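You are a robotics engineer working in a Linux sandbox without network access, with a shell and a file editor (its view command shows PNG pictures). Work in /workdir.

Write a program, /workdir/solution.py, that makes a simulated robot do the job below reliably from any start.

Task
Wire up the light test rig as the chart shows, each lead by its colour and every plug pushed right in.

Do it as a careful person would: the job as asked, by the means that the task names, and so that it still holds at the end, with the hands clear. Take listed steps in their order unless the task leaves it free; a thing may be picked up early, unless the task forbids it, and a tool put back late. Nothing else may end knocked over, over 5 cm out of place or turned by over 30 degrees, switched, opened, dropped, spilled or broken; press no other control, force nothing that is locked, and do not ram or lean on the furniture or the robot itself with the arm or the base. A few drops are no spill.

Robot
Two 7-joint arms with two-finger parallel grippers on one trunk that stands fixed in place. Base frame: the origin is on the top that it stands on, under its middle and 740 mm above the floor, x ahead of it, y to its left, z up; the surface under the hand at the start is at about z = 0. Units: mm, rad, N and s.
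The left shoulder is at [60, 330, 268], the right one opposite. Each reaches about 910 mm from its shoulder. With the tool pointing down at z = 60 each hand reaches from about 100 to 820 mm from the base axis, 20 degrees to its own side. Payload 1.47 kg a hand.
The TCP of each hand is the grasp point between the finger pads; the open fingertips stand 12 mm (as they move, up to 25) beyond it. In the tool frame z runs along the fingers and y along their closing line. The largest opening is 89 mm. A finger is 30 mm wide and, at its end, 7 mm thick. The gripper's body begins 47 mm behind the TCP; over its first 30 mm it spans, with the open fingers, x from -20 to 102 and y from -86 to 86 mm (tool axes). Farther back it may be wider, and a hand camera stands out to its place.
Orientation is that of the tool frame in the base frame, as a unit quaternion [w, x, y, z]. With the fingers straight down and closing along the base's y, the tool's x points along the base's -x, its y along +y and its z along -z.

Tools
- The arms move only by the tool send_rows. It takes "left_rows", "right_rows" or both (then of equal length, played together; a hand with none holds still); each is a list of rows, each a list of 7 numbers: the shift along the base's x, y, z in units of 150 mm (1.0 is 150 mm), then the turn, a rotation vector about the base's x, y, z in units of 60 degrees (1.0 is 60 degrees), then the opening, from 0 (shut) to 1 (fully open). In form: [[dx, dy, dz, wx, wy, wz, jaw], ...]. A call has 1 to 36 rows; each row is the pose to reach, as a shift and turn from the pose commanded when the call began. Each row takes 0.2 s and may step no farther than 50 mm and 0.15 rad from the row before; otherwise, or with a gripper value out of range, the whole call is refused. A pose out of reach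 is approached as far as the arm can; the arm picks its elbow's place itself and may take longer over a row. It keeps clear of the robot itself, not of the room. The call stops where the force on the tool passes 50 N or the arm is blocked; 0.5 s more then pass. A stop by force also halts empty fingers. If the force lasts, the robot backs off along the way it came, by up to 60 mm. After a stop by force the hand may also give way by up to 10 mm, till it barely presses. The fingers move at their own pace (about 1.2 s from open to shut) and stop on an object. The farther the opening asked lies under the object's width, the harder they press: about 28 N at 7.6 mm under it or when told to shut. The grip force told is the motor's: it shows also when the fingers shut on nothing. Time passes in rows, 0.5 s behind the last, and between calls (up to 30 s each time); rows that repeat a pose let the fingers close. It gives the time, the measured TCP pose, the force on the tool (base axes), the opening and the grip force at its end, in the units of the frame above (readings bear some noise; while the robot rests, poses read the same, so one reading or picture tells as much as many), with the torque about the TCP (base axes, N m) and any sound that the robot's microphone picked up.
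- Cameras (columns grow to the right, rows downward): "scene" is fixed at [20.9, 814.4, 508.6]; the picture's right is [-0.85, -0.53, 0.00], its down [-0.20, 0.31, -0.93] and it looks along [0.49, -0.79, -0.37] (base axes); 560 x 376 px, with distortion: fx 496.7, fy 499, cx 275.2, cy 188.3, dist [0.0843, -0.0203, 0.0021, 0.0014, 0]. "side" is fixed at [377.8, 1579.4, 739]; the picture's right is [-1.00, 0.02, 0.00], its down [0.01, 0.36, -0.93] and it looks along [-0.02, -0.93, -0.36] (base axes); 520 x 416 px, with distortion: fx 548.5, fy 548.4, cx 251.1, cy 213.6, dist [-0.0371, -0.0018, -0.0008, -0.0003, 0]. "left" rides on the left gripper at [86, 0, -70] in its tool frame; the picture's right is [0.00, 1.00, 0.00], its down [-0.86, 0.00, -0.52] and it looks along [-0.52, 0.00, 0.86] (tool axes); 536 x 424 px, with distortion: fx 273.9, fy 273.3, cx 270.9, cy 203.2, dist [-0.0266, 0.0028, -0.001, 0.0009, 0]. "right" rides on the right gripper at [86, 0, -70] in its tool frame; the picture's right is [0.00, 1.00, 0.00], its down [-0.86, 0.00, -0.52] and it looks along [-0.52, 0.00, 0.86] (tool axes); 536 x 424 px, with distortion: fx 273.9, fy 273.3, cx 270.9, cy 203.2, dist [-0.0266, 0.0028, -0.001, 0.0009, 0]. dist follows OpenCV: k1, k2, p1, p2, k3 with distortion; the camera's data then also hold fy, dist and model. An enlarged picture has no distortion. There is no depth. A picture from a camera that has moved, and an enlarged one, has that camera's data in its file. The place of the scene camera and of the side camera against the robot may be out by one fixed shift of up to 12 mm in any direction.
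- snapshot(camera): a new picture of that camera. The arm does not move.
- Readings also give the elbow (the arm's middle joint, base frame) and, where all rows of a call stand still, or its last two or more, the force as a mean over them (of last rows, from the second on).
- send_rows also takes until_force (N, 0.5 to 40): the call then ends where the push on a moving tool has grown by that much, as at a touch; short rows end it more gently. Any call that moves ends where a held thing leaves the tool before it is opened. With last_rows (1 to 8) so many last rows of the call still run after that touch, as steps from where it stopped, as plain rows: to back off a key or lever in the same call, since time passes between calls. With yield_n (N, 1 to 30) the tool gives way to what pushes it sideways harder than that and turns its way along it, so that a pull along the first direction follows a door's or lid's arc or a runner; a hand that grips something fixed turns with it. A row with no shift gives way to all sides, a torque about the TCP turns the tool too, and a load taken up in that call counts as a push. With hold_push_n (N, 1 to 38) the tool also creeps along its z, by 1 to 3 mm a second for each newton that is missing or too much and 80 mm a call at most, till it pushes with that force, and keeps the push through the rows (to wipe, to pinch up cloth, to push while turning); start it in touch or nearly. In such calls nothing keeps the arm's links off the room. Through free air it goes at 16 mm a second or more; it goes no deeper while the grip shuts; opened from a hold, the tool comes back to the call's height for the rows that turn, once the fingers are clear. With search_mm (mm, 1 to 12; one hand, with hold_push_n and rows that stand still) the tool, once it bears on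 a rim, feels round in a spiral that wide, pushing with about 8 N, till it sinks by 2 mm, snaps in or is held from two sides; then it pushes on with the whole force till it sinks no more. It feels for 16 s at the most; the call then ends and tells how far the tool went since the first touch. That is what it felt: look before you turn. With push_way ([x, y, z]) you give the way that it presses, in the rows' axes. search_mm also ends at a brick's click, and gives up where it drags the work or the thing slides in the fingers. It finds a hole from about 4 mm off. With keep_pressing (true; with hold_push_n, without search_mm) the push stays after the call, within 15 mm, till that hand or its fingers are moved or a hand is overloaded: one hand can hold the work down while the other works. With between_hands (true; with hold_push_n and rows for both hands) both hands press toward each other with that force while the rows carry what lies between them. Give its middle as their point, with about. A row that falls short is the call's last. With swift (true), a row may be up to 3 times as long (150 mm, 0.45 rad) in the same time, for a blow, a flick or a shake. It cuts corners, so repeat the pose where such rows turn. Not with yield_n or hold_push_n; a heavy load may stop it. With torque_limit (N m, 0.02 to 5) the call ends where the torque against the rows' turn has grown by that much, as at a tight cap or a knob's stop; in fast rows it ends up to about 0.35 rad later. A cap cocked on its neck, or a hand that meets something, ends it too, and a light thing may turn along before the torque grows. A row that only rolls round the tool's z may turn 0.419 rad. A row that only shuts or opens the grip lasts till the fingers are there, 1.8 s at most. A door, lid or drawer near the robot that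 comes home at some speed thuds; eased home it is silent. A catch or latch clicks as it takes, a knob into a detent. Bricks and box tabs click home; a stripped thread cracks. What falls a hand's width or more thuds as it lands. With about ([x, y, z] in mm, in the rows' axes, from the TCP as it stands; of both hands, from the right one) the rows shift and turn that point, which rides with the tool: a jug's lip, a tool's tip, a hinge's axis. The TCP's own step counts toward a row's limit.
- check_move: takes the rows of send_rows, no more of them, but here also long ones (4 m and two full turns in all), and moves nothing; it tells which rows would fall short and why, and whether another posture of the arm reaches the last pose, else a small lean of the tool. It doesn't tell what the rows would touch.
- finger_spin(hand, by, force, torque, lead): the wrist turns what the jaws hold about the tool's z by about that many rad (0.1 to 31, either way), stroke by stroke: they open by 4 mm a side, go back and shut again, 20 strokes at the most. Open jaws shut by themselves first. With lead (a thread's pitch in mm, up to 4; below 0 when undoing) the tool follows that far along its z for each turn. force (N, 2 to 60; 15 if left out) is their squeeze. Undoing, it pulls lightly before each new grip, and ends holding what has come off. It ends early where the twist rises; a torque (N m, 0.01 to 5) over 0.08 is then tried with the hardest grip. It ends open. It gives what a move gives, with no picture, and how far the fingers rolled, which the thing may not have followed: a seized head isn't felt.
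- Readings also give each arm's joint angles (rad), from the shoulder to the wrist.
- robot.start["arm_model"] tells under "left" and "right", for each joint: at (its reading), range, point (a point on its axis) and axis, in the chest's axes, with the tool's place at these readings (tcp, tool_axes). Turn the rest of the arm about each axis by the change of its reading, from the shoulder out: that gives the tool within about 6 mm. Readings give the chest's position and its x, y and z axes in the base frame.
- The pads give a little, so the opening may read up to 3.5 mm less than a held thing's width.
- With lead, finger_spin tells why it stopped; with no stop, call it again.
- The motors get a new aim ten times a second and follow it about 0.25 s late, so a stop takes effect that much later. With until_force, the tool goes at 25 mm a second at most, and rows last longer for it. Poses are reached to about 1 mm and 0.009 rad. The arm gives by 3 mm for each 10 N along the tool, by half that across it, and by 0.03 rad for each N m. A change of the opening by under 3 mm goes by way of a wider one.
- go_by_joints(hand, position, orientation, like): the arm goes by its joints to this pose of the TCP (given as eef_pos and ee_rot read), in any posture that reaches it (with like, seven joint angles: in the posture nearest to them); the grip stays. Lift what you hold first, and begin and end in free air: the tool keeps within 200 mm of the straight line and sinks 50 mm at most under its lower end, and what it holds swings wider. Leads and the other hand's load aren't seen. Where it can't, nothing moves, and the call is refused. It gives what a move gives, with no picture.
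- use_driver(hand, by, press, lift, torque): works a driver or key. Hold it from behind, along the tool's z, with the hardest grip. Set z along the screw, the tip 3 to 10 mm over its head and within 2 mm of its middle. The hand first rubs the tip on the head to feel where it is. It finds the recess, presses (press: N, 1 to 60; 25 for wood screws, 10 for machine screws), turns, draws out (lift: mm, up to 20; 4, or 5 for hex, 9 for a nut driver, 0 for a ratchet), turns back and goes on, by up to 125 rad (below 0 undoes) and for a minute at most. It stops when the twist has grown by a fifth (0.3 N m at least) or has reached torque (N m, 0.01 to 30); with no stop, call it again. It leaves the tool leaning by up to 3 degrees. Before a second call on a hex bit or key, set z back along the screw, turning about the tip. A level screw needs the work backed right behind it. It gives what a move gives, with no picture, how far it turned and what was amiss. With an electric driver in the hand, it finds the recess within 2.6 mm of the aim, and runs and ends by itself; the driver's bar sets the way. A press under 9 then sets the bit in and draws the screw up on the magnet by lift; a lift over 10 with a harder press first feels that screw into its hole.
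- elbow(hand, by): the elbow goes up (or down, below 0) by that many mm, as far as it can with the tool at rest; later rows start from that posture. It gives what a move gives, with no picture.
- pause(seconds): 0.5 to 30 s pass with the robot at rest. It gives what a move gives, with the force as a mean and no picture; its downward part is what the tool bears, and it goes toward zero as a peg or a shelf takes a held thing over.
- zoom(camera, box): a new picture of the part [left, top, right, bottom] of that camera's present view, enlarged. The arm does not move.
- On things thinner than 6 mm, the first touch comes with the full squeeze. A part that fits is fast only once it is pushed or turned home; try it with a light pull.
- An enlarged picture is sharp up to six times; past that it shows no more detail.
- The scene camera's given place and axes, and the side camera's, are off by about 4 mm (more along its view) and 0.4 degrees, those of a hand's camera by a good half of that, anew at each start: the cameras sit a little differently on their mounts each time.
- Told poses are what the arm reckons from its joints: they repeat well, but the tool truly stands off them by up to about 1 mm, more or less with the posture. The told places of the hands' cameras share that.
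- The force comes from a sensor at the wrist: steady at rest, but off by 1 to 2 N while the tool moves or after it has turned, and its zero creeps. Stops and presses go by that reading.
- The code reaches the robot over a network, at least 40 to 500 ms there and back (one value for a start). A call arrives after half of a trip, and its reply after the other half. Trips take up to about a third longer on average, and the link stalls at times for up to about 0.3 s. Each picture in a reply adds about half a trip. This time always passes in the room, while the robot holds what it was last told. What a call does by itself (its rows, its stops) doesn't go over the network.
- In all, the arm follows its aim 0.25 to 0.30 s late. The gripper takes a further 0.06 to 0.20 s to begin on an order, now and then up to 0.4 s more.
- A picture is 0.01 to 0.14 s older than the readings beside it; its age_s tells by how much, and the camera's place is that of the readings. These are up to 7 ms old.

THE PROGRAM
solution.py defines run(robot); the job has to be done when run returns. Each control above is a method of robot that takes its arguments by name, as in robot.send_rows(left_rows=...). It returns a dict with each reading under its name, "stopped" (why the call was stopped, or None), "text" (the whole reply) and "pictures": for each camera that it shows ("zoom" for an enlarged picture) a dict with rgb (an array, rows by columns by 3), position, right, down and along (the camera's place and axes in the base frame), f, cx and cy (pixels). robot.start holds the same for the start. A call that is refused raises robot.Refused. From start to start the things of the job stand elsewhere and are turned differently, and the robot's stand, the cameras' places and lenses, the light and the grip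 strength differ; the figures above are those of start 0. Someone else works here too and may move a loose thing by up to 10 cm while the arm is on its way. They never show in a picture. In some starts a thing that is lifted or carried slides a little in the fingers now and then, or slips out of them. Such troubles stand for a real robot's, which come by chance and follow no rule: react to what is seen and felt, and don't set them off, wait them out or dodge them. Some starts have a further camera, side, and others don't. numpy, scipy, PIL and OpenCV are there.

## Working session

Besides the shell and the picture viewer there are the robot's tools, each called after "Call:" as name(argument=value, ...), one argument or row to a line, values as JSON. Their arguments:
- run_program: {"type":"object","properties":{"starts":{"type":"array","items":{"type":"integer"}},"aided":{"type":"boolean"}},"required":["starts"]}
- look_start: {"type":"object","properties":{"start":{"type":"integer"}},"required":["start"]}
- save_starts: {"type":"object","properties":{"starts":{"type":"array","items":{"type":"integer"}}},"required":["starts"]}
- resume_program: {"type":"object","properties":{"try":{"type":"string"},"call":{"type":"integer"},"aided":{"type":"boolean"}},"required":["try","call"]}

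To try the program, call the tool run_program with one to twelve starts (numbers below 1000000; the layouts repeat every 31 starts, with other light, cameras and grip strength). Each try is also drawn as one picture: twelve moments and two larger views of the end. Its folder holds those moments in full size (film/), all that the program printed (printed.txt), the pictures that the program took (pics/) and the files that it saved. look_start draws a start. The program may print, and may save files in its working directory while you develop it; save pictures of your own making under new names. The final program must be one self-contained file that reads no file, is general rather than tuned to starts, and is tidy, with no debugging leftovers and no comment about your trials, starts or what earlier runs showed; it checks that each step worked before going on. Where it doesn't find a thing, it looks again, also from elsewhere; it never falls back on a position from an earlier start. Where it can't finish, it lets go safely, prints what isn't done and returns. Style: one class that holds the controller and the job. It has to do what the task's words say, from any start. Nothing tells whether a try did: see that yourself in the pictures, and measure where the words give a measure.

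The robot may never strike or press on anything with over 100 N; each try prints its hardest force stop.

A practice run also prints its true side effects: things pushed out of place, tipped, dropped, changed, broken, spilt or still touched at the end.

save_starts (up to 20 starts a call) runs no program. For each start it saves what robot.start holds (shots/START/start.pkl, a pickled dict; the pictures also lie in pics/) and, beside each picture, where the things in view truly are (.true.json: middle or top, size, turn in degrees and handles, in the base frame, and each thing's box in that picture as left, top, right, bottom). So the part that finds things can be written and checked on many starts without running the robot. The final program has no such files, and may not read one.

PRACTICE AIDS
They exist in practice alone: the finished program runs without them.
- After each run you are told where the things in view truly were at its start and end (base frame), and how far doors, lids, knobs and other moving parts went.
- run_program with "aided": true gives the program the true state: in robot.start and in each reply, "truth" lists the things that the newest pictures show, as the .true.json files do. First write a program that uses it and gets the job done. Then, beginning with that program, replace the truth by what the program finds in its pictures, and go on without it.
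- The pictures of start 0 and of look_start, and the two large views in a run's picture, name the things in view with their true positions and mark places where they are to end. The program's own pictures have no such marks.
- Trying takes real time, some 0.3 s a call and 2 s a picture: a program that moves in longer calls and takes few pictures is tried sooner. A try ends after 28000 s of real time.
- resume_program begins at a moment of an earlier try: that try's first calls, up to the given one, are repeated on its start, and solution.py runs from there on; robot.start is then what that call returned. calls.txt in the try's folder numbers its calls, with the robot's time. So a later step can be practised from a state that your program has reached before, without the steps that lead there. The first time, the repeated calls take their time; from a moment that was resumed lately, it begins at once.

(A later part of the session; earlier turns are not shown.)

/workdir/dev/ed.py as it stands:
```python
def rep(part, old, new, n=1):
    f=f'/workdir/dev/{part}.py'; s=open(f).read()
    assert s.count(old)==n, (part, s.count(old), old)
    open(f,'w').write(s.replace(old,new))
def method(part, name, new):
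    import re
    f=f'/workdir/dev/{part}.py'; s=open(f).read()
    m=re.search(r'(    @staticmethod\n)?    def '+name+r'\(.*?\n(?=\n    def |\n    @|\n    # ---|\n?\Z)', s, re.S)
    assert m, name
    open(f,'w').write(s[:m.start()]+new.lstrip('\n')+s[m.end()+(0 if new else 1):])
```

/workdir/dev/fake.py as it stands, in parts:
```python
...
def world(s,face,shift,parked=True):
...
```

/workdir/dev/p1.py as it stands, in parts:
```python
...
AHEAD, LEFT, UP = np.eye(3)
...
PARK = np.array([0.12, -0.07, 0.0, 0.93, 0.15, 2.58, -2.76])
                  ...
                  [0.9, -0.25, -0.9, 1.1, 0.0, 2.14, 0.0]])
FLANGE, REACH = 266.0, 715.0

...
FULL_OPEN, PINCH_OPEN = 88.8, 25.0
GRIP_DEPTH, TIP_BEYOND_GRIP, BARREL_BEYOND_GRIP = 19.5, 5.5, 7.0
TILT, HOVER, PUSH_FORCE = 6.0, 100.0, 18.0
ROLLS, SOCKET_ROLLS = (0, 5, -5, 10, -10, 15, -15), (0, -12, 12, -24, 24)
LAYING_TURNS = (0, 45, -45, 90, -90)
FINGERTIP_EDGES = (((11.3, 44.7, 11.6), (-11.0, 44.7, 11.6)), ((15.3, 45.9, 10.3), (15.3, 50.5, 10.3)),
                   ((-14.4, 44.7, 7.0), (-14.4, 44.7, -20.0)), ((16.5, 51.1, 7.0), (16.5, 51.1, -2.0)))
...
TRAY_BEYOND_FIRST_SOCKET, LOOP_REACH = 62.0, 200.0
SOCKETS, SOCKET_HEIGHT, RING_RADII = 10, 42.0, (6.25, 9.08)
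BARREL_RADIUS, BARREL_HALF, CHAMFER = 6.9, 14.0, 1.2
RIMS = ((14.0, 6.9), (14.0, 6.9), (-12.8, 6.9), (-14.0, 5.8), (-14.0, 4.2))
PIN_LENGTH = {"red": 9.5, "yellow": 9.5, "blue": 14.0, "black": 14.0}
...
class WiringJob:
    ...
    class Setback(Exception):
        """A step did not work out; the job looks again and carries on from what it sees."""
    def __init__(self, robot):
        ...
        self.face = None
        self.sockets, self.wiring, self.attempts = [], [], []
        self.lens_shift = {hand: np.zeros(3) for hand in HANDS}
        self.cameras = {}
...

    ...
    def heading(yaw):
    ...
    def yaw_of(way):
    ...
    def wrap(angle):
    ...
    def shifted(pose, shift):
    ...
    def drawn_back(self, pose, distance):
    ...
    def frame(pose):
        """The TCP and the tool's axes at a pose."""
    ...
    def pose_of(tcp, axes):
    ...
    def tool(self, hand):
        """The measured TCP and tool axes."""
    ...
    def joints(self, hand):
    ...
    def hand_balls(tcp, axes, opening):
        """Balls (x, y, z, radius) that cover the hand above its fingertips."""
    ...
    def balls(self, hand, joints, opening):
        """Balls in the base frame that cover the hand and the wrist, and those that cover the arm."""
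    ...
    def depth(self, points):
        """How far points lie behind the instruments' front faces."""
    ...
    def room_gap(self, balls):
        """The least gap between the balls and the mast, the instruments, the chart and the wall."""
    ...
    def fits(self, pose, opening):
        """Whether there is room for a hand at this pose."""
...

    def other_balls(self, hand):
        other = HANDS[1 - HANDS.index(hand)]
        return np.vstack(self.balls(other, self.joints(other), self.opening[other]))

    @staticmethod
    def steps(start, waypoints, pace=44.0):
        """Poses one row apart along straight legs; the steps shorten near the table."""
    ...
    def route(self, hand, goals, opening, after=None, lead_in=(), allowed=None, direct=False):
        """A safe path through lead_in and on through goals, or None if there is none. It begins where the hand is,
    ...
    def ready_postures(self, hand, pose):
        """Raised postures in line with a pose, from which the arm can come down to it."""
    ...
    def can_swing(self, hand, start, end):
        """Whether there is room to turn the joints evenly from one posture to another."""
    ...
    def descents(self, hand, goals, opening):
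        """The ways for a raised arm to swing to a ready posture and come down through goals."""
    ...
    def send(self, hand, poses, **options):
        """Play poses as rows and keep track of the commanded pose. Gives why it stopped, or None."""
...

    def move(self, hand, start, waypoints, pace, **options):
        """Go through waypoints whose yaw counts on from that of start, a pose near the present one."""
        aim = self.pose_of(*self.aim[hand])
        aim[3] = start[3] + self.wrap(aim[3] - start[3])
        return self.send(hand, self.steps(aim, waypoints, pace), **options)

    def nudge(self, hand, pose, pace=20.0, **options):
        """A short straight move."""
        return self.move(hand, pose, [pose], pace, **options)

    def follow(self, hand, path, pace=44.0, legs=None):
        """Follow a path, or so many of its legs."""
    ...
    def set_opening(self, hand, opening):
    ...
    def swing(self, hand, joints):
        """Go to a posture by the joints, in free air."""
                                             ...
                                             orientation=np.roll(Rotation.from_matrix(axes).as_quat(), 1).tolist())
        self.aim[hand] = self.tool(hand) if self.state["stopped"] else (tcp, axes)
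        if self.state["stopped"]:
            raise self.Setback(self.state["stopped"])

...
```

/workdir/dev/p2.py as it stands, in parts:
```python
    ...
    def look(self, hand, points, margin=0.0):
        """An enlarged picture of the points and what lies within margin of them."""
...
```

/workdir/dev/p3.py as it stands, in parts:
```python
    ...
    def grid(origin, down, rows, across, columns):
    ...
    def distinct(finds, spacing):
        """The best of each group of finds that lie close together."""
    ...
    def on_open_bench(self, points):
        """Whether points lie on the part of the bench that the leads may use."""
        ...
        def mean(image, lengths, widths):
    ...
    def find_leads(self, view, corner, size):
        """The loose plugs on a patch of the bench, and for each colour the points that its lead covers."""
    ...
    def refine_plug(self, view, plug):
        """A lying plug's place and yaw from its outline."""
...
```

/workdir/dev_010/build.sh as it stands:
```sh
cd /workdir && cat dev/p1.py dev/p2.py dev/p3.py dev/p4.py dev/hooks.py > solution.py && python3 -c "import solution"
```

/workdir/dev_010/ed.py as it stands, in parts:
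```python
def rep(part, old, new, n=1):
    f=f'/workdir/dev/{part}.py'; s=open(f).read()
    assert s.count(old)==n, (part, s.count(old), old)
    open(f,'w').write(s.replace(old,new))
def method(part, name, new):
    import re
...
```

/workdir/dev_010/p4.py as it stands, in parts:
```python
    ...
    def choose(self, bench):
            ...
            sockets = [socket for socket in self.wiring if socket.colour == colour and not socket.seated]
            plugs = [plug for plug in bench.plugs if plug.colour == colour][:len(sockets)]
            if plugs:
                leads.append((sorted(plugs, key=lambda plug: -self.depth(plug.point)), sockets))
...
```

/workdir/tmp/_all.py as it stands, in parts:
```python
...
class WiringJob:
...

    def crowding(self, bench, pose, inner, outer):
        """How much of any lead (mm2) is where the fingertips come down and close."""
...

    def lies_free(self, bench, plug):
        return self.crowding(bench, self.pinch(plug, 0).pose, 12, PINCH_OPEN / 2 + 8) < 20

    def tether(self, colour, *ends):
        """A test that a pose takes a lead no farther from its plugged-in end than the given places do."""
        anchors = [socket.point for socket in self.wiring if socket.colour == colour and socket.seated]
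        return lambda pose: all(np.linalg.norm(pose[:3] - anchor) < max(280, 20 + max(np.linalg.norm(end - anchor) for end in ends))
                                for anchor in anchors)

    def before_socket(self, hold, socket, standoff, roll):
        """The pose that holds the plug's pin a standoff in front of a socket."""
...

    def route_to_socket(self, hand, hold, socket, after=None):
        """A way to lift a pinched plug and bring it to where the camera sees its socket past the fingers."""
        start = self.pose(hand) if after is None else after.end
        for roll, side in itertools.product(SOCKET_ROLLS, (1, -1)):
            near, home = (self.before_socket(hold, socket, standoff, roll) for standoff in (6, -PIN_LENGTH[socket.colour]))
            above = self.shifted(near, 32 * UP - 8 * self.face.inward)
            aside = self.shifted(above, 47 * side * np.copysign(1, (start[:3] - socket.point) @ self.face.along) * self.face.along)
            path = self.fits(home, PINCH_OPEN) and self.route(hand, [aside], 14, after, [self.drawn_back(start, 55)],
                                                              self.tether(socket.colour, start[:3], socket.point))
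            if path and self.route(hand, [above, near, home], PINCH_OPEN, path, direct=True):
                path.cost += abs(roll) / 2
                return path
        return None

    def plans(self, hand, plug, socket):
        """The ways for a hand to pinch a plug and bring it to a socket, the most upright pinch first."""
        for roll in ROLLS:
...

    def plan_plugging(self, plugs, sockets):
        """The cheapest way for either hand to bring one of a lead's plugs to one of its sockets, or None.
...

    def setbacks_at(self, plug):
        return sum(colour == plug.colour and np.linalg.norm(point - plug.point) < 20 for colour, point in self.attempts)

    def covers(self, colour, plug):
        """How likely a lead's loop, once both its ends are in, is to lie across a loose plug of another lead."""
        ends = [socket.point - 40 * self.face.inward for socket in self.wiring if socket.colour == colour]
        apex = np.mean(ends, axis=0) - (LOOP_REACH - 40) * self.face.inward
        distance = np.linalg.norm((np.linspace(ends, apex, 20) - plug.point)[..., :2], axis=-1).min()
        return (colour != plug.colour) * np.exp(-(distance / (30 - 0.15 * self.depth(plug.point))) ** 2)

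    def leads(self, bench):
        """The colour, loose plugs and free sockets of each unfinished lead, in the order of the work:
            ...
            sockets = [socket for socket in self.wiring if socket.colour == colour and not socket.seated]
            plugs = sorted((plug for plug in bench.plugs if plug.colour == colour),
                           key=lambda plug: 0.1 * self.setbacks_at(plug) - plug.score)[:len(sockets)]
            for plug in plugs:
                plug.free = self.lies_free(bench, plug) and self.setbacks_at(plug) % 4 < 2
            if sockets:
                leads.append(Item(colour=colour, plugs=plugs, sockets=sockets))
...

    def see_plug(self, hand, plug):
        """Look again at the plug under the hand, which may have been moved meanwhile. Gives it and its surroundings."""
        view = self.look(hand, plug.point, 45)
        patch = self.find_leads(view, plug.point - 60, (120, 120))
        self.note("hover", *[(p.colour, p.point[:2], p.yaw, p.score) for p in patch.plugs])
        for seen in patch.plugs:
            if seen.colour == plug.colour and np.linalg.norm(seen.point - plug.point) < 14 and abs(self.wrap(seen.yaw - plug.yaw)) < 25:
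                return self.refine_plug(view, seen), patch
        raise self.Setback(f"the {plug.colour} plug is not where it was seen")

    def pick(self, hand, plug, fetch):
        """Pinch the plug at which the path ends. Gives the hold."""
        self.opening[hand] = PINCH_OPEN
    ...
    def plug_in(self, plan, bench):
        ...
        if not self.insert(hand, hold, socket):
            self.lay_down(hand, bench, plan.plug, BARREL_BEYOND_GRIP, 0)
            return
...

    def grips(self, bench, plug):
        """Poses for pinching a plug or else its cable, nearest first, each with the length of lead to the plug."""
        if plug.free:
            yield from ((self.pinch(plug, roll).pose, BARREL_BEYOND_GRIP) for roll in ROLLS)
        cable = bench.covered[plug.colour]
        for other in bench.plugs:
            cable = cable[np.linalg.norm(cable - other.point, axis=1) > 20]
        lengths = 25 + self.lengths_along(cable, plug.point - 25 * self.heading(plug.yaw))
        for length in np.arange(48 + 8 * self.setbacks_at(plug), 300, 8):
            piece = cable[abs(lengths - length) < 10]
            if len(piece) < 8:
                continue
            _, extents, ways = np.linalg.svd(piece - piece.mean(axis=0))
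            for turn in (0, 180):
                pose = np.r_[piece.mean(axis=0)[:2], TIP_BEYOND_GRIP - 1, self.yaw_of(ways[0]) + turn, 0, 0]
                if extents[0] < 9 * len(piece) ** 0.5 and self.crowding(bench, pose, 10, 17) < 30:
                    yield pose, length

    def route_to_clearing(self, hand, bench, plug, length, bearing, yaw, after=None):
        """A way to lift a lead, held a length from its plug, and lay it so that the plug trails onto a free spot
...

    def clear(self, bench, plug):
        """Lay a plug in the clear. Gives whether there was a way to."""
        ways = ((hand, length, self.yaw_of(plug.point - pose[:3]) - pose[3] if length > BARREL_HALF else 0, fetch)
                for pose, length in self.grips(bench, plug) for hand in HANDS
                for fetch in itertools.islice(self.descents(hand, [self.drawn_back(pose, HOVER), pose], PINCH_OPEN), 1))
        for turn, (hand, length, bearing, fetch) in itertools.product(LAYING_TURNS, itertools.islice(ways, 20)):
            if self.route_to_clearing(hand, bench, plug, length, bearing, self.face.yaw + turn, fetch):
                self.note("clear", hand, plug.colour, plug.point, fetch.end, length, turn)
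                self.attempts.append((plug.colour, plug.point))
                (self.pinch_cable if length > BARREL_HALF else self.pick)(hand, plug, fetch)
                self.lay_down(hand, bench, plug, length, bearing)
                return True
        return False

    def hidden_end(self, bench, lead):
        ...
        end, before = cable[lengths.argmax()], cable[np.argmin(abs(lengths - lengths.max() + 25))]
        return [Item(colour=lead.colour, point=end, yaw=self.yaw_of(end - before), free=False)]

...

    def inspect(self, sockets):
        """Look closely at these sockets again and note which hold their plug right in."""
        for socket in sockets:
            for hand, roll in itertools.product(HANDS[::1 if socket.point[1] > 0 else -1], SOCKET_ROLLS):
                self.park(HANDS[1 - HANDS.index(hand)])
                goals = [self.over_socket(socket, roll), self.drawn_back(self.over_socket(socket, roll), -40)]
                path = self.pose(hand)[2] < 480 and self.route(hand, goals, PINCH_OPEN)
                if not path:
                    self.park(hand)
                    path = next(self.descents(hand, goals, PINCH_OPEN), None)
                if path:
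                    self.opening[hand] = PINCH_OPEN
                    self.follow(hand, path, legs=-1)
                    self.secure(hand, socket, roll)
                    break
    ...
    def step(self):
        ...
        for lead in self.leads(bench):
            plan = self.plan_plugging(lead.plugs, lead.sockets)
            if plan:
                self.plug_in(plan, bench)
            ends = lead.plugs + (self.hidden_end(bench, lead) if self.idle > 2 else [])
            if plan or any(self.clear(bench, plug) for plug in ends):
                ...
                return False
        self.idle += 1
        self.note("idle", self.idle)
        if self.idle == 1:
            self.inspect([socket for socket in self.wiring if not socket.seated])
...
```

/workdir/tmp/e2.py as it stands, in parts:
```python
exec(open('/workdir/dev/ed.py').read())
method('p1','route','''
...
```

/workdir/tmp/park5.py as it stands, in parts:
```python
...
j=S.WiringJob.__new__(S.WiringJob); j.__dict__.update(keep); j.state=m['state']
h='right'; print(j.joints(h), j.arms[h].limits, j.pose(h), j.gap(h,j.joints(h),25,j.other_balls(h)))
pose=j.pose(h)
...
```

```bash
cd /workdir && cp -r dev dev_013 && cat > tmp/e1.py <<'E'
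exec(open('/workdir/dev/ed.py').read())
# ---- p1
rep('p1','''        self.sockets, self.wiring, self.attempts = [], [], []
''','''        self.sockets, self.wiring, self.tried = [], [], []
        self.trail = {hand: [] for hand in HANDS}
''')
rep('p1','''LAYING_TURNS = (0, 45, -45, 90, -90)
''','''LAYING_GRIPS, LAYING_TURNS = (BARREL_BEYOND_GRIP, -6.0, -16.0), (0, 45, -45, 90, -90)
''')
rep('p1','''BARREL_RADIUS, BARREL_HALF, CHAMFER = 6.9, 14.0, 1.2''','''BARREL_RADIUS, BARREL_HALF, CHAMFER, CABLE_RADIUS = 6.9, 14.0, 1.2, 2.0''')
method('p1','other_balls','''
    def other_balls(self, hand):
        other = HANDS[1 - HANDS.index(hand)]
        return np.vstack([*self.balls(other, self.joints(other), self.opening[other]), [*self.arms[other].point[0], 82]])
''')
method('p1','move','''
    def move(self, hand, start, waypoints, pace, **options):
        """Go through waypoints whose yaw counts on from that of start, a pose near the present one."""
        aim = self.pose_of(*self.aim[hand])
        aim[3] = start[3] + self.wrap(aim[3] - start[3])
        poses = self.steps(aim, waypoints, pace)
        stop = self.send(hand, poses, **options)
        misses = [np.linalg.norm(pose[:3] - self.pose(hand)[:3]) for pose in poses]
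        self.trail[hand] += [aim, *poses[:np.argmin(misses) if stop else -1]]
        return stop
''')
rep('p1','''        self.aim[hand] = self.tool(hand) if self.state["stopped"] else (tcp, axes)
''','''        self.aim[hand], self.trail[hand] = self.tool(hand) if self.state["stopped"] else (tcp, axes), []
''')
method('p1','park','''
    def retrace(self, hand):
        """Take an empty hand back up the way that it came down, keeping above the leads."""
        poses = np.array([self.pose(hand), *self.trail[hand][::-1]])
        poses[:, 2], poses[:, 3] = np.maximum(poses[:, 2], 70), np.unwrap(poses[:, 3], period=360)
        self.follow(hand, Item(ready=None, start=poses[0], waypoints=poses))

    def park(self, hand):
        """Take an empty hand up to where it overlooks the bench."""
        pose, opening = self.pose(hand), self.opening[hand]
        if pose[2] < RAISED:
            lifts = [[self.drawn_back(pose, 50)], [self.shifted(pose, 50 * UP)]] if pose[2] < 70 else [[]]
            exits = [ready.end for ready in self.ready_postures(hand, pose)]
            exits += [self.shifted(pose, shift) for shift in ((-80, 0, 120), (0, 0, 120), (80, 0, 120))]
            paths = (self.route(hand, [end], opening, lead_in=lift) for lift in lifts for end in exits)
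            path = next((path for path in paths if path and self.can_swing(hand, path.joints, PARK)), None)
            if path:
                self.follow(hand, path)
            else:
                self.retrace(hand)
        self.swing(hand, PARK)
''')
rep('p1','FLANGE, REACH = 266.0, 715.0','FLANGE, REACH, RAISED = 266.0, 715.0, 480.0')
method('p1','go','''
    def approach(self, hand, goals, opening):
        """A way for an empty hand through goals: straight across if it is low and can, else after going up."""
        here = Item(end=self.pose(hand), joints=self.joints(hand))
        path = here.end[2] < RAISED and self.route(hand, goals, opening, here)
        if path:
            return path
        self.park(hand)
        return next(self.descents(hand, goals, opening), None)

    def go(self, hand, pose):
        self.follow(hand, self.approach(hand, [pose], self.opening[hand]))
''')
# ---- p4
method('p4','pinch','''
    def crowded(self, bench, colour, pose, radius):
        """Whether some lead lies where the fingertips come down and close on a thing of this colour and radius."""
        area = 0
        for name, points in bench.covered.items():
            along, across = (abs((points - pose[:3]) @ self.heading(pose[3] + turn)) for turn in (0, 90))
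            inner = radius + (6 if name == colour else 2)
            area += 4 * np.count_nonzero((along < 17) & (across > inner) & (across < radius + 14))
        return area > 20

    def hemmed_in(self, bench, plug, pose):
        """Whether another plug is in the way of the fingers."""
        others = [(other.point, other.yaw) for other in bench.plugs
                  if other.score > 0.8 and np.linalg.norm(other.point - plug.point) > 10]
        others += [(socket.point - 22 * self.face.inward, self.face.yaw) for socket in self.wiring if socket.seated]
        ways = np.array([self.heading(pose[3]), self.heading(pose[3] + 90)])
        return any(np.all(abs(ways @ (point + length * self.heading(yaw) - pose[:3])) < (19, 25))
                   for point, yaw in others for length in range(-20, 21, 5))

    def pinches(self, bench, plug, length=BARREL_BEYOND_GRIP, bearing=0):
        """The grips on a lying plug's barrel that there is room for, the most upright first. The plug's middle is
        a length beyond the grip, its yaw a bearing from the hand's. The fingertips stay above what lies beside it."""
        upright = np.r_[plug.point - length * self.heading(plug.yaw), plug.yaw - bearing, 0, 0]
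        if self.hemmed_in(bench, plug, upright):
            return
        floor = 2 * CABLE_RADIUS * self.crowded(bench, plug.colour, upright, BARREL_RADIUS)
        for roll in ROLLS[:1] if floor else ROLLS:
            tilt, lean = 0 if floor else max(TILT - abs(roll) / 2, 0), np.radians(abs(roll))
            lowest = (TIP_BEYOND_GRIP + 0.2 * tilt) * np.cos(lean) + (PINCH_OPEN / 2 + 6.5) * np.sin(lean)
            shallower = (lowest + floor + 0.8 - BARREL_RADIUS) / np.cos(lean)
            hold = Item(offset=length * self.heading(bearing)[0] * self.pin_way(tilt) + [0, 0, shallower], tilt=tilt)
            pose = self.holding(hold, plug.point, upright[3], roll)
            if self.fits(pose, PINCH_OPEN):
                yield Item(plug=plug, pose=pose, hold=hold, length=length, bearing=bearing)

    def times_tried(self, grip):
        return sum(np.linalg.norm(grip.pose[:2] - pose[:2]) < 6 and abs(self.wrap(grip.pose[3] - pose[3])) < 90
                   for pose in self.tried)

    def fetches(self, hand, grip):
        return self.descents(hand, [self.drawn_back(grip.pose, HOVER), grip.pose], PINCH_OPEN)
''')
method('p4','crowding','')
method('p4','lies_free','')
method('p4','setbacks_at','')
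method('p4','tether','''
    def tether(self, colour, *ends):
        """A test that a pose takes a lead no farther from its plugged-in end than the given places do."""
        anchors = [socket.point for socket in self.wiring if socket.colour == colour and socket.seated]
        reaches = [max(280, 20 + np.linalg.norm(ends - anchor, axis=1).max()) for anchor in anchors]
        return lambda pose: all(np.linalg.norm(pose[:3] - anchor) < reach for anchor, reach in zip(anchors, reaches))
''')
method('p4','route_to_socket','''
    def route_to_socket(self, hand, hold, socket, after=None):
        """A way to lift a pinched plug and bring it to where the camera sees its socket past the fingers."""
        start = self.pose(hand) if after is None else after.end
        allowed = self.tether(socket.colour, start[:3], socket.point)
        near_side = np.copysign(47, (start[:3] - socket.point) @ self.face.along) * self.face.along
        for roll, side in itertools.product(SOCKET_ROLLS, (near_side, -near_side)):
            near, home = (self.before_socket(hold, socket, gap, roll) for gap in (6, -PIN_LENGTH[socket.colour]))
            above = self.shifted(near, 32 * UP - 8 * self.face.inward)
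            path = self.fits(home, PINCH_OPEN) and self.route(hand, [self.shifted(above, side)], 14, after,
                                                              [self.drawn_back(start, 55)], allowed)
            if path and self.route(hand, [above, near, home], PINCH_OPEN, path, direct=True):
                path.cost += abs(roll) / 2
                return path
        return None
''')
method('p4','plans','''
    def plans(self, hand, bench, plug, socket):
        """The ways for a hand to pinch a plug and bring it to a socket, the most upright pinch first."""
        for grip in self.pinches(bench, plug):
            fetch = None
            for fetch in self.fetches(hand, grip) if self.times_tried(grip) < 2 else []:
                carry = self.route_to_socket(hand, grip.hold, socket, fetch)
                if carry:
                    yield Item(hand=hand, grip=grip, socket=socket, fetch=fetch,
                               cost=fetch.cost / 3 + carry.cost + 2 * abs(grip.pose[5]))
            if fetch:
                return
''')
method('p4','plan_plugging','''
    def plan_plugging(self, bench, lead):
        """The cheapest way for either hand to bring one of a lead's plugs to one of its sockets, or None.
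        The outer socket goes first, as only one hand may reach it, and the lead's ends had better not cross."""
        def side(thing, pair, yaw):
            return (thing.point - np.mean([one.point for one in pair], axis=0)) @ self.heading(yaw + 90)

        def cost(plan):
            plug, socket = plan.grip.plug, plan.socket
            crossed = side(plug, lead.plugs, plug.yaw) * side(socket, lead.sockets, self.face.yaw) < 0
            return plan.cost - 0.15 * abs(socket.point[1]) + 15 * crossed

        plans = [next(self.plans(hand, bench, plug, socket), None)
                 for hand, plug, socket in itertools.product(HANDS, lead.plugs, lead.sockets)]
        return min(filter(None, plans), key=cost, default=None)
''')
method('p4','covers','''
    def covers(self, colour, plug):
        """How likely a lead's loop, once both its ends are in, is to lie across a loose plug of another lead."""
        ends = [socket.point - 40 * self.face.inward for socket in self.wiring if socket.colour == colour]
        loop = np.linspace(ends, np.mean(ends, axis=0) - (LOOP_REACH - 40) * self.face.inward, 20)
        distance = np.linalg.norm((loop - plug.point + 20 * self.heading(plug.yaw))[..., :2], axis=-1).min()
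        return (colour != plug.colour) * np.exp(-(distance / (30 - 0.15 * self.depth(plug.point))) ** 2)
''')
rep('p4','''            plugs = sorted((plug for plug in bench.plugs if plug.colour == colour),
                           key=lambda plug: 0.1 * self.setbacks_at(plug) - plug.score)[:len(sockets)]
            for plug in plugs:
                plug.free = self.lies_free(bench, plug) and self.setbacks_at(plug) % 4 < 2
''','''            plugs = [plug for plug in bench.plugs if plug.colour == colour][:len(sockets)]
''')
method('p4','see_plug','''
    def see_plug(self, hand, plug):
        """Look again at the plug under the hand, which may have been moved meanwhile. Gives it and its surroundings."""
        view = self.look(hand, plug.point, 45)
        patch = self.find_leads(view, plug.point - 60, (120, 120))
        self.note("hover", *[(p.colour, p.point[:2], p.yaw, p.score) for p in patch.plugs])
        for seen in patch.plugs:
            if (seen.colour == plug.colour and np.linalg.norm(seen.point - plug.point) < 14
                    and abs(self.wrap(seen.yaw - plug.yaw)) < 25):
                return self.refine_plug(view, seen), patch
        raise self.Setback(f"the {plug.colour} plug is not where it was seen")
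''')
method('p4','pick','''
    def pinch_plug(self, hand, grip, fetch):
        """Come down on a plug and pinch its barrel. Gives the hold."""
        self.tried.append(grip.pose)
        self.opening[hand] = PINCH_OPEN
        self.follow(hand, fetch, legs=-1)
        plug, patch = self.see_plug(hand, grip.plug)
        poses = [pinch.pose for pinch in self.pinches(patch, plug, grip.length, grip.bearing)]
        pose = min(poses, key=lambda pose: abs(pose[5] - grip.pose[5]), default=None)
        self.note("pinch", pose)
        if pose is None or self.lower_onto(hand, pose) > 3:
            raise self.Setback(f"something is in the fingers' way beside the {plug.colour} plug")
        if abs(pose[5]) > 6:
            self.set_opening(hand, 17.0)
            self.nudge(hand, self.drawn_back(pose, -3.5), pace=1, until_force=4)
        if not 12 < self.shut(hand) < 15.2:
            raise self.Setback(f"the fingers did not close on the {plug.colour} plug alone")
        offset = (plug.point - self.pose(hand)[:3]) @ self.tool(hand)[1]
        return Item(offset=offset * [1, 0, 1], tilt=self.pose(hand)[4])
''')
method('p4','plug_in','''
    def plug_in(self, bench, plan):
        hand, socket = plan.hand, plan.socket
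        self.note("plan", hand, plan.grip.plug.colour, plan.grip.plug.point, plan.fetch.end, socket.number, plan.cost)
        hold = self.pinch_plug(hand, plan.grip, plan.fetch)
        carry = self.route_to_socket(hand, hold, socket)
        if carry:
            self.follow(hand, carry)
        if carry and self.insert(hand, hold, socket):
            self.set_opening(hand, PINCH_OPEN)
            self.secure(hand, socket, carry.end[5])
        else:
            self.lay_down(hand, bench, plan.grip)
''')
method('p4','grips','''
    def grips(self, bench, plug):
        """Grips on a plug's barrel, and then on its cable, nearest first."""
        for length, bearing in itertools.product(LAYING_GRIPS, (0, 180)) if plug.score else []:
            yield from self.pinches(bench, plug, length, bearing)
        cable = bench.covered[plug.colour]
        for other in bench.plugs:
            cable = cable[np.linalg.norm(cable - other.point, axis=1) > 20]
        lengths = 25 + self.lengths_along(cable, plug.point - 25 * self.heading(plug.yaw))
        for length in range(48, 300, 8):
            piece = cable[abs(lengths - length) < 10]
            if len(piece) < 8:
                continue
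            _, extents, ways = np.linalg.svd(piece - piece.mean(axis=0))
            for yaw in self.yaw_of(ways[0]) + np.array([0, 180]):
                pose = np.r_[piece.mean(axis=0)[:2], TIP_BEYOND_GRIP - 1, yaw, 0, 0]
                if extents[0] < 9 * len(piece) ** 0.5 and not self.crowded(bench, plug.colour, pose, CABLE_RADIUS):
                    yield Item(plug=plug, pose=pose, length=length, bearing=self.yaw_of(plug.point - pose[:3]) - yaw)
''')
method('p4','route_to_clearing','''
    def free_spots(self, bench, grip):
        """Spots to lay a plug on, best first: far from other leads, close by and in both hands' reach."""
        along = self.face.along
        spots = self.grid(self.face.point, -self.face.inward, np.arange(90, 300, 15), along, np.arange(-390, 391, 15))
        spots = spots[self.on_open_bench(spots + 70 * along) & self.on_open_bench(spots - 150 * along)]
        clutter = np.vstack([points for colour, points in bench.covered.items() if colour != grip.plug.colour])
        scores = (8 * np.minimum(cKDTree(clutter).query(spots)[0], 45) - np.linalg.norm(spots - grip.plug.point, axis=1)
                  - 2 * np.maximum(abs(spots[:, 1]) - 180, 0) - 3 * np.maximum(200 + grip.length - spots[:, 0], 0))
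        allowed = self.tether(grip.plug.colour, grip.pose[:3])
        return self.distinct([Item(point=spot, score=score) for spot, score in zip(spots, scores)
                              if allowed(spot + 40 * UP)], 35)[:10]

    def route_to_clearing(self, hand, bench, grip, yaw, after=None):
        """A way to lift a held lead and lay it so that its plug trails onto a free spot with a given yaw."""
        start = self.pose(hand) if after is None else after.end
        allowed, length = self.tether(grip.plug.colour, start[:3]), grip.length
        for spot in self.free_spots(bench, grip):
            end = np.r_[spot.point - length * self.heading(yaw) + 11 * UP, yaw - grip.bearing, start[4], 0]
            top = np.r_[spot.point - min(length, 30) * self.heading(yaw) + (length / 2 + 55) * UP, end[3:]]
            path = self.on_open_bench(end[:3]) and self.route(hand, [top, end], PINCH_OPEN, after,
                                                              [self.drawn_back(start, 45)], allowed)
            if path:
                return path
        return None
''')
method('p4','lay_down','''
    def lay_down(self, hand, bench, grip):
        """Lay the held lead's plug on a free spot, pointing at the rig if the hand can turn that far."""
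        paths = (self.route_to_clearing(hand, bench, grip, self.face.yaw + turn) for turn in LAYING_TURNS)
        path = next(filter(None, paths), None)
        self.follow(hand, path, pace=30, legs=-1)
        self.lower_onto(hand, path.end)
        self.set_opening(hand, PINCH_OPEN)
''')
method('p4','clear','''
    def clear(self, bench, plug):
        """Lay a plug in the clear. Gives whether there was a way to."""
        ways = ((hand, grip, fetch) for grip in self.grips(bench, plug) if not self.times_tried(grip)
                for hand in HANDS for fetch in itertools.islice(self.fetches(hand, grip), 1))
        for turn, (hand, grip, fetch) in itertools.product(LAYING_TURNS, itertools.islice(ways, 20)):
            if self.route_to_clearing(hand, bench, grip, self.face.yaw + turn, fetch):
                self.note("clear", hand, plug.colour, plug.point, fetch.end, grip.length, turn)
                (self.pinch_cable if grip.length > BARREL_HALF else self.pinch_plug)(hand, grip, fetch)
                self.lay_down(hand, bench, grip)
                return True
        return False
''')
rep('p4','yaw=self.yaw_of(end - before), free=False)]','yaw=self.yaw_of(end - before), score=0)]')
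method('p4','pinch_cable','''
    def pinch_cable(self, hand, grip, fetch):
        """Come down on a plug's cable and pinch it."""
        self.tried.append(grip.pose)
        pose, colour, self.opening[hand] = grip.pose, grip.plug.colour, 18.0
        self.follow(hand, fetch, legs=-1)
        patch = self.find_leads(self.look(hand, pose[:3], 40), pose[:3] - 40, (80, 80))
        cable, across = patch.covered[colour] - pose[:3], self.heading(pose[3] + 90)
        offsets = (cable @ across)[(abs(cable @ self.heading(pose[3])) < 14) & (abs(cable @ across) < 11)]
        if len(offsets) < 8:
            raise self.Setback(f"the {colour} lead is not where it was seen")
        pose = self.shifted(pose, offsets.mean() * across)
        if self.crowded(patch, colour, pose, CABLE_RADIUS) or self.lower_onto(hand, pose) > 4:
            raise self.Setback(f"something is in the fingers' way beside the {colour} lead")
        if not 1 < self.shut(hand) < 6:
            raise self.Setback(f"the fingers did not close on the {colour} lead alone")
''')
method('p4','inspect','''
    def inspect(self, sockets):
        """Look closely at these sockets again and note which hold their plug right in."""
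        for socket in sockets:
            for hand, roll in itertools.product(HANDS[::1 if socket.point[1] > 0 else -1], SOCKET_ROLLS):
                self.park(HANDS[1 - HANDS.index(hand)])
                over = self.over_socket(socket, roll)
                path = self.approach(hand, [over, self.drawn_back(over, -40)], PINCH_OPEN)
                if path:
                    self.opening[hand] = PINCH_OPEN
                    self.follow(hand, path, legs=-1)
                    self.secure(hand, socket, roll)
                    break
''')
rep('p4','''            plan = self.plan_plugging(lead.plugs, lead.sockets)
            if plan:
                self.plug_in(plan, bench)
''','''            plan = self.plan_plugging(bench, lead)
            if plan:
                self.plug_in(bench, plan)
''')
rep('p4','''        self.idle += 1
''','''        self.idle += 1
        self.tried.clear()
''')
E
python3 tmp/e1.py && cat dev/build.sh dev/sum.py && sh dev/build.sh
```

```text
cd /workdir && cat dev/p1.py dev/p2.py dev/p3.py dev/p4.py dev/hooks.py > solution.py && python3 dev/lint.py solution.py
import sys,re,glob
run=sys.argv[1]; only=sys.argv[2:]
for d in sorted(glob.glob(f'/workdir/runs/{run}_start*'),key=lambda d:int(d.split('start')[1])):
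    if only and d.split('start')[1] not in only: continue
    L=open(d+'/log.txt').read().split('\n'); out=f'== {d.split("/")[-1]}'; n=''; t=''
    for l in L:
        if l.startswith('#'):
            n=l.split()[0]; m=re.search(r't=([\d.]+) \((\d+)',l); t=m.group(0) if m else t
            for k in re.findall(r"heard: ([^'\"]*)",l):
                if k!='snap': out+=f' <{k}{n}>'
            if 'hardest' in l or 'blocked' in l or 'left the' in l or 'passed' in l: out+=' !!'+n+l[l.index(' q')+2:][-170:]
        w=l.strip()[2:].split(' ',1)
        if not l.startswith('   *'): continue
        if w[0] in('plan','clear'): out+=f'\n{n} {w[0]} '+re.sub(r'\.\d+','',w[1])
        elif w[0]=='hold': out+=' H'+w[1].split('] ',1)[1]
        elif w[0]=='socket': out+=' S'+w[1].split()[-1]
        elif w[0]=='pushed': out+=' P'+w[1][0]+w[1].split()[1][:-1]+'('+' '.join(w[1].split()[3:5])+')'
        elif w[0]=='gap': out+=' G'+w[1].split()[0]+':'+w[1].split()[4]+'/'+w[1].split()[-1][2:]
        elif w[0] in('SETBACK','idle','TIME','stuck'): out+=f' {n} '+' '.join(w)
    print(out,'\n',t)
```

```bash
cd /workdir && cat >> solution.py <<'E'

class Exp(DevJob):
    def crowded(self, bench, colour, pose, radius):
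        return True if radius > 5 else super().crowded(bench, colour, pose, radius)
    def plug_in(self, bench, plan):
        super().plug_in(bench, plan)
        hand, socket = plan.hand, plan.socket
        if not socket.seated: return
        roll = self.pose(hand)[5]
        hold = Item(offset=(BARREL_BEYOND_GRIP + 1) * self.pin_way(TILT) - [0, 0, 3], tilt=TILT)
        for d in (2.5, 3.5):
            pose = self.before_socket(hold, socket, -PIN_LENGTH[socket.colour], roll)
            self.lower_onto(hand, pose); self.shut(hand)
            self.nudge(hand, self.shifted(pose, -d * self.face.inward), pace=1)
            self.set_opening(hand, PINCH_OPEN)
            self.nudge(hand, self.over_socket(socket, roll))
            self.see_gap(hand, socket)
        self.secure(hand, socket, roll)
    def inspect(self, sockets): pass
def run(robot):
    spy = Spy(robot); spy.job = Exp(spy); spy.job.work()
E
```

```text
(no output)
```

Call:
run_program(
  starts=[5,8,33],
  aided=true,
)

```text
start 5: the program ran to its end; ended at 923 s after 541 calls; force stops 0; side effects: none; picture: runs/014_start5/film.png
truly, at the start (base frame, mm): red lead middle [193.0, -145.0, 3.0]; red plug middle [137.0, -53.0, 7.0], turned 20.0 degrees; red plug middle [175.0, -39.0, 7.0], turned 21.0 degrees; yellow lead middle [282.0, 194.0, 3.0]; yellow plug middle [263.0, 89.0, 7.0], turned 0.0 degrees; yellow plug middle [303.0, 89.0, 7.0], turned -170.0 degrees; blue lead middle [307.0, -106.0, 3.0]; blue plug middle [255.0, -14.0, 7.0], turned -153.0 degrees; blue plug middle [291.0, 4.0, 7.0], turned 27.0 degrees; black lead middle [211.0, 283.0, 2.0]; black plug middle [124.0, 139.0, 7.0], turned -25.0 degrees; black plug middle [160.0, 123.0, 7.0],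 turned -25.0 degrees
truly, at the end (base frame, mm): red lead middle [244.0, 292.0, 23.0]; red plug middle [339.0, 359.0, 42.0], turned -85.0 degrees; red plug middle [340.0, 210.0, 43.0], turned 99.0 degrees; yellow lead middle [282.0, 194.0, 3.0]; yellow plug middle [263.0, 89.0, 7.0], turned 0.0 degrees; yellow plug middle [303.0, 89.0, 7.0], turned -170.0 degrees; blue lead middle [224.0, -170.0, 22.0]; blue plug middle [342.0, -240.0, 42.0], turned -86.0 degrees; blue plug middle [267.0, -60.0, 7.0], turned 104.0 degrees; black lead middle [217.0, 300.0, 2.0]; black plug middle [182.0, 166.0, 7.0], turned -165.0 degrees; black plug middle [189.0, 120.0, 7.0], turned 168.0 degrees
Not done: the yellow plug is not in socket 4 from the left.
Not done: the black plug is not in socket 5 from the left.
Not done: the yellow plug is not in socket 6 from the left.
Not done: the blue plug is not in socket 8 from the left.
Not done: the black plug is not in socket 10 from the left.

start 8: the program ran to its end; ended at 969 s after 603 calls; force stops 0; side effects: none; picture: runs/014_start8/film.png
truly, at the start (base frame, mm): red lead middle [118.0, -173.0, 3.0]; red plug middle [85.0, -71.0, 7.0], turned 6.0 degrees; red plug middle [125.0, -66.0, 7.0], turned 7.0 degrees; yellow lead middle [349.0, 230.0, 3.0]; yellow plug middle [305.0, 133.0, 7.0], turned -14.0 degrees; yellow plug middle [344.0, 123.0, 7.0], turned 176.0 degrees; blue lead middle [289.0, -258.0, 3.0]; blue plug middle [268.0, -151.0, 7.0], turned -178.0 degrees; blue plug middle [308.0, -151.0, 7.0], turned 0.0 degrees; black lead middle [220.0, 159.0, 2.0]; black plug middle [187.0, 11.0, 7.0], turned -33.0 degrees; black plug middle [221.0, -10.0, 7.0], turned -33.0 degrees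; cartridge fuse middle [323.0, 404.0, 19.0], turned -90.0 degrees; cartridge fuse middle [278.0, 404.0, 19.0], turned -90.0 degrees; red link plug middle [225.0, 408.0, 26.0], turned -90.0 degrees
truly, at the end (base frame, mm): red lead middle [118.0, -173.0, 3.0]; red plug middle [85.0, -71.0, 7.0], turned 6.0 degrees; red plug middle [125.0, -66.0, 7.0], turned 7.0 degrees; yellow lead middle [349.0, 230.0, 3.0]; yellow plug middle [305.0, 133.0, 7.0], turned -14.0 degrees; yellow plug middle [344.0, 123.0, 7.0], turned 176.0 degrees; blue lead middle [259.0, -270.0, 14.0]; blue plug middle [287.0, -135.0, 7.0], turned -65.0 degrees; blue plug middle [393.0, -340.0, 42.0], turned 84.0 degrees; black lead middle [220.0, 159.0, 2.0]; black plug middle [187.0, 11.0, 7.0], turned -33.0 degrees; black plug middle [221.0, -10.0, 7.0], turned -33.0 degrees
Not done: the red plug is not in socket 1 from the left.
Not done: the red plug is not in socket 3 from the left.
Not done: the yellow plug is not in socket 4 from the left.
Not done: the black plug is not in socket 5 from the left.
Not done: the yellow plug is not in socket 6 from the left.
Not done: the blue plug is not in socket 8 from the left.
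Not done: the black plug is not in socket 10 from the left.

start 33: the program ran to its end; ended at 972 s after 534 calls; force stops 0; side effects: none; picture: runs/014_start33/film.png
truly, at the start (base frame, mm): red lead middle [168.0, -135.0, 3.0]; red plug middle [134.0, -34.0, 7.0], turned -172.0 degrees; red plug middle [174.0, -28.0, 7.0], turned 8.0 degrees; yellow lead middle [353.0, 198.0, 3.0]; yellow plug middle [327.0, 94.0, 7.0], turned -4.0 degrees; yellow plug middle [367.0, 92.0, 7.0], turned -174.0 degrees; blue lead middle [351.0, -186.0, 3.0]; blue plug middle [369.0, -78.0, 7.0], turned 162.0 degrees; blue plug middle [406.0, -92.0, 7.0], turned -20.0 degrees; black lead middle [237.0, 49.0, 2.0]; black plug middle [212.0, -117.0, 7.0], turned -2.0 degrees; black plug middle [252.0, -119.0, 7.0], turned -2.0 degrees
truly, at the end (base frame, mm): red lead middle [168.0, -135.0, 3.0]; red plug middle [134.0, -34.0, 7.0], turned -172.0 degrees; red plug middle [174.0, -28.0, 7.0], turned 8.0 degrees; yellow lead middle [353.0, 198.0, 3.0]; yellow plug middle [327.0, 94.0, 7.0], turned -4.0 degrees; yellow plug middle [367.0, 92.0, 7.0], turned -174.0 degrees; blue lead middle [318.0, -261.0, 32.0]; blue plug middle [443.0, -340.0, 42.0], turned 86.0 degrees; blue plug middle [370.0, -169.0, 9.0], turned 121.0 degrees; black lead middle [237.0, 49.0, 2.0]; black plug middle [212.0, -117.0, 7.0], turned -2.0 degrees; black plug middle [252.0, -119.0, 7.0], turned -2.0 degrees
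Not done: the red plug is not in socket 1 from the left.
Not done: the red plug is not in socket 3 from the left.
Not done: the yellow plug is not in socket 4 from the left.
Not done: the black plug is not in socket 5 from the left.
Not done: the yellow plug is not in socket 6 from the left.
Not done: the blue plug is not in socket 8 from the left.
Not done: the black plug is not in socket 10 from the left.
```

```bash
cd /workdir; for s in 5 8 33; do python3 dev/sum.py 014 $s | head -9 | cut -c1-250; done; grep -h -A1 "see_gap" runs/014_start*/log.txt | grep -v "^--" | paste - - | cut -c1-200
```

```text
== 014_start5
#27 plan left red [136 -53 6] [138 -59 10 110 0 0] 1 23 S0.64 H[0.14 0.4 -0.5 -0.3] 0.74 PT12.3(0.6 -0.3) G1:0.2/72 G1:0.2/73 G1:0.8/74 G1:0.7/74
#62 clear right red [176 78 6] [176 62 10 -90 0 0] -16 0
#76 plan right red [213 52 6] [208 57 10 -50 0 0] 3 15 S0.82 H[0.01 0.16 -0.4 0.3] 0.72 PT11.7(0.7 0.2) G3:-0.19/74 G3:-0.06/75 G3:-0.3/75 G3:-0.12/74
#111 plan left blue [254 -15 6] [257 -21 10 120 0 0] 9 24 S0.65 H[-0.6 0.5 -0.07 -0.17] 0.74 PT17.4(-1.2 -1.7) G9:0.6/64 G9:0.11/63 G9:0.20/64 G9:0.5/64
#148 clear left blue [278 -31 6] [276 -38 10 80 0 0] 7 0
#162 clear left blue [246 10 6] [243 3 10 70 0 0] 7 0
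#176 clear left blue [260 -55 6] [255 -59 10 45 0 0] 7 0
#190 clear left blue [232 -4 6] [229 -10 10 65 0 0] 7 0
== 014_start8
#29 plan right blue [308 -154 6] [308 -161 10 90 0 0] 9 20 S0.63 H[1.3 -0.08 0.2 0.12] 0.72 PT17.1(-0.5 -0.8) G9:-2.5/65 G9:-2.6/64 G9:0.4/64 G9:0.3/64
#69 clear left blue [267 -174 6] [265 -180 10 75 0 0] 7 0
#86 clear left blue [266 -131 6] [262 -137 10 55 0 0] 7 0
#103 clear left blue [274 -96 6] [270 -102 10 60 0 0] 7 0
#120 clear left blue [291 -68 6] [287 -74 10 55 0 0] 7 0
#137 clear left blue [299 -136 6] [293 -140 10 30 0 0] 7 0
#156 clear left blue [232 -116 6] [228 -121 10 55 0 0] 7 0
#173 clear left blue [285 -138 6] [279 -141 10 30 0 0] 7 0
== 014_start33
#29 clear left blue [366 -83 6] [363 -89 10 70 0 0] 7 0
#45 plan right blue [347 -59 6] [340 -59 10 5 0 0] 9 16 S0.65 H[-0.8 0.01 -0.02 0.01] 0.74 PT16.1(-0.04 -0.3) G9:-2.7/64 G9:-2.8/64 G9:0.20/64 G9:-2.7/64
#83 clear left blue [403 -107 6] [377 -148 4 54 0 0] 48 0
#97 clear left blue [267 -133 6] [261 -180 4 -105 0 0] 48 0
#111 clear left blue [302 -158 6] [298 -163 10 55 0 0] 7 0
#125 clear left blue [297 -119 6] [292 -124 10 50 0 0] 7 0
#139 clear left blue [329 -117 6] [323 -121 10 35 0 0] 7 0
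#155 clear left blue [360 -162 6] [353 -163 10 10 0 0] 7 0
#60 zoom right see_gap<secure [('blue plug', [443.0, -340.0, 42.0], 100.0, 89)]	   * gap 9 [-0.3 -0.9 -0.10 -2.7 0.01 -0.01] 0.64
#67 zoom right see_gap [('blue plug', [443.0, -340.0, 42.0], 96.0, 90)]	   * gap 9 [-0.08 -1.0 -0.3 -2.8 0.00 -0.01] 0.64
#74 zoom right see_gap [('blue plug', [443.0, -340.0, 42.0], 92.0, 90)]	   * gap 9 [0.13 -1.0 -0.6 0.20 -0.01 -0.01] 0.64
#76 zoom right see_gap<secure [('blue plug', [443.0, -340.0, 42.0], 92.0, 90)]	   * gap 9 [-0.11 -0.9 -0.2 -2.7 0.01 -0.01] 0.64
#42 zoom left see_gap<secure [('red plug', [340.0, 360.0, 43.0], -125.0, 87)]	   * gap 1 [0.3 1.0 -0.05 0.2 -0.04 0.01] 0.72
#49 zoom left see_gap [('red plug', [340.0, 360.0, 43.0], -120.0, 88)]	   * gap 1 [-0.18 0.7 0.2 0.2 -0.03 0.01] 0.73
#56 zoom left see_gap [('red plug', [339.0, 360.0, 43.0], -119.0, 88)]	   * gap 1 [0.2 0.8 -0.3 0.8 -0.03 0.00] 0.74
#58 zoom left see_gap<secure [('red plug', [339.0, 360.0, 43.0], -119.0, 88)]	   * gap 1 [0.15 0.9 -0.01 0.7 -0.02 0.00] 0.74
#91 zoom right see_gap<secure [('red plug', [340.0, 210.0, 43.0], 101.0, 87)]	   * gap 3 [0.4 0.9 0.12 -0.19 0.00 0.02] 0.74
#98 zoom right see_gap [('red plug', [340.0, 210.0, 43.0], 100.0, 87)]	   * gap 3 [0.7 0.6 -0.19 -0.06 -0.03 0.03] 0.75
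#105 zoom right see_gap [('red plug', [340.0, 210.0, 43.0], 99.0, 88)]	   * gap 3 [0.7 0.7 -0.3 -0.3 0.00 0.02] 0.75
#107 zoom right see_gap<secure [('red plug', [340.0, 210.0, 43.0], 99.0, 88)]	   * gap 3 [0.6 0.9 -0.2 -0.12 -0.02 0.02] 0.74
#126 zoom left see_gap<secure [('blue plug', [342.0, -240.0, 42.0], -111.0, 89)]	   * gap 9 [0.4 -1.4 0.2 0.6 -0.01 -0.01] 0.64
#133 zoom left see_gap [('blue plug', [342.0, -240.0, 42.0], -103.0, 89)]	   * gap 9 [0.9 -1.8 0.5 0.11 0.01 -0.02] 0.63
#140 zoom left see_gap [('blue plug', [342.0, -240.0, 42.0], -98.0, 89)]	   * gap 9 [0.8 -1.5 0.2 0.20 0.01 -0.02] 0.64
#142 zoom left see_gap<secure [('blue plug', [342.0, -240.0, 42.0], -98.0, 89)]	   * gap 9 [0.2 -1.4 0.4 0.5 -0.03 -0.02] 0.64
#44 zoom right see_gap<secure [('blue plug', [393.0, -340.0, 42.0], 101.0, 89)]	   * gap 9 [-0.4 -0.6 0.4 -2.5 0.01 -0.00] 0.65
#51 zoom right see_gap [('blue plug', [393.0, -340.0, 42.0], 95.0, 90)]	   * gap 9 [-1.0 -0.4 1.0 -2.6 0.02 -0.02] 0.64
#58 zoom right see_gap [('blue plug', [393.0, -340.0, 42.0], 90.0, 90)]	   * gap 9 [0.2 -0.7 -0.5 0.4 -0.04 -0.02] 0.64
#60 zoom right see_gap<secure [('blue plug', [393.0, -340.0, 42.0], 90.0, 90)]	   * gap 9 [1.0 -0.7 -0.9 0.3 -0.03 -0.02] 0.64
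```

```bash
cd /workdir && cat > tmp/g.py <<'E'
exec(open('/workdir/dev/fake.py').read())
j=world(0,405,0)
for n in (6,8,5):
  s=[s for s in j.wiring if s.number==n][0]
  for tilt in (0,2,3,4,6):
    hold=Item(offset=7*j.pin_way(tilt)+[0,0,3.4],tilt=tilt)
    print(n,tilt,[round(j.room_gap(j.hand_balls(*j.frame(j.before_socket(hold,s,-PIN_LENGTH[s.colour],r)),25))) for r in SOCKET_ROLLS])
E
python3 tmp/g.py; grep -h "pushed" runs/013_start*/log.txt runs/014_start*/log.txt | awk '{print $9}' | tr '\n' ' '
```

```text
6 0 [-2, 1, -14, -4, -11]
6 2 [6, 3, -5, -1, -3]
6 3 [6, 4, -1, 0, 0]
6 4 [6, 5, 4, 2, 2]
6 6 [7, 7, 7, 5, 5]
8 0 [-2, -14, 1, -11, -4]
8 2 [6, -5, 3, -3, -1]
8 3 [6, -1, 4, 0, 0]
8 4 [6, 4, 5, 2, 2]
8 6 [7, 7, 7, 5, 5]
5 0 [6, 1, 1, -4, -9]
5 2 [6, 3, 3, -1, -1]
5 3 [6, 4, 4, 0, 0]
5 4 [6, 5, 5, 2, 2]
5 6 [7, 7, 7, 5, 5]
-2.6 -3.1 -3.2 -3.6 -3.0 -2.8 -3.3 -2.6 -2.7 -2.8 -2.3 -2.3 -2.5 -2.8 -2.8 -2.2 -3.1 -4.6 -3.3 -3.5 -2.1 -2.8 -1.9 -2.1 -2.4 -2.7 -2.4 -1.9 -3.6 -3.4 -3.2 -2.6 -3.1 -3.1 -2.1 -1.9 -2.4 -4.2 -2.3 -1.9 -2.7 -3.1 -2.5 -2.0 -3.1 -2.8 -2.1 -3.5 -3.4 -3.7 -3.8 -3.8 
```

```bash
cd /workdir && cat > tmp/st.py <<'E'
import re,glob,sys,numpy as np
for d in sorted(glob.glob('runs/%s_start*'%sys.argv[1])):
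    L=open(d+'/log.txt').read().split('\n'); o=[]
    for i,l in enumerate(L):
        if l.startswith('   * socket '): z=float(l.split(']')[1].split()[-1]); h=L[i-1].split()[2][0]; x=float(l.split('[')[2].split()[0])
        if l.startswith('   * pushed'):
            t1=float(re.search(r't=([\d.]+)',L[i-1]).group(1)); t0=float(re.search(r't=([\d.]+)',L[i-2]).group(1))
            zf=L[i-1].split('[')[1].split()[2]
            o.append(f'{h}{x:.0f},{z:.1f}>{zf}/{t1-t0:.0f}s')
    print(d[-7:],*o)
E
python3 tmp/st.py 013; python3 tmp/st.py 014
```

```text
_start0 l453,43.3>43.0/4s r452,44.4>43.6/4s l452,43.7>43.5/4s l452,44.8>44.4/6s r452,43.5>42.6/5s r453,43.7>43.6/5s l452,45.1>42.4/4s l452,43.5>43.9/4s
_start1 l451,44.2>43.7/4s l450,43.8>43.8/4s l450,44.1>44.0/4s r451,44.9>42.6/8s r451,45.0>43.7/4s r451,45.1>43.9/4s r451,45.5>44.5/3s r450,45.3>43.6/4s
start12 l452,45.2>44.2/4s l452,45.1>45.6/6s l452,45.2>44.7/5s l452,45.3>44.8/4s l452,45.7>45.7/4s r452,44.8>42.6/5s r453,44.3>43.1/4s l452,45.0>43.8/4s
start14 l452,43.7>42.8/4s l451,44.0>43.5/4s l451,44.1>43.3/4s r452,44.1>42.0/4s r451,44.9>44.7/4s r451,44.9>42.9/7s l451,44.2>43.3/5s r452,43.2>44.2/4s
_start5 l352,44.2>43.7/4s r352,43.7>45.1/4s l352,44.5>42.2/10s l352,44.1>43.7/4s r352,43.7>44.0/4s r351,44.9>44.8/4s r352,44.1>42.4/4s r351,44.6>43.4/7s
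_start8 l403,43.5>44.2/4s l402,44.1>44.2/5s r402,43.6>43.1/5s l402,44.6>43.4/5s r402,44.1>43.5/4s l402,44.1>44.4/4s l401,44.9>42.9/4s
start33 r453,44.0>47.7/5s
_start5 l352,44.3>47.0/4s r352,43.8>47.4/4s l351,45.1>46.9/4s
_start8 r402,44.9>46.6/5s
```

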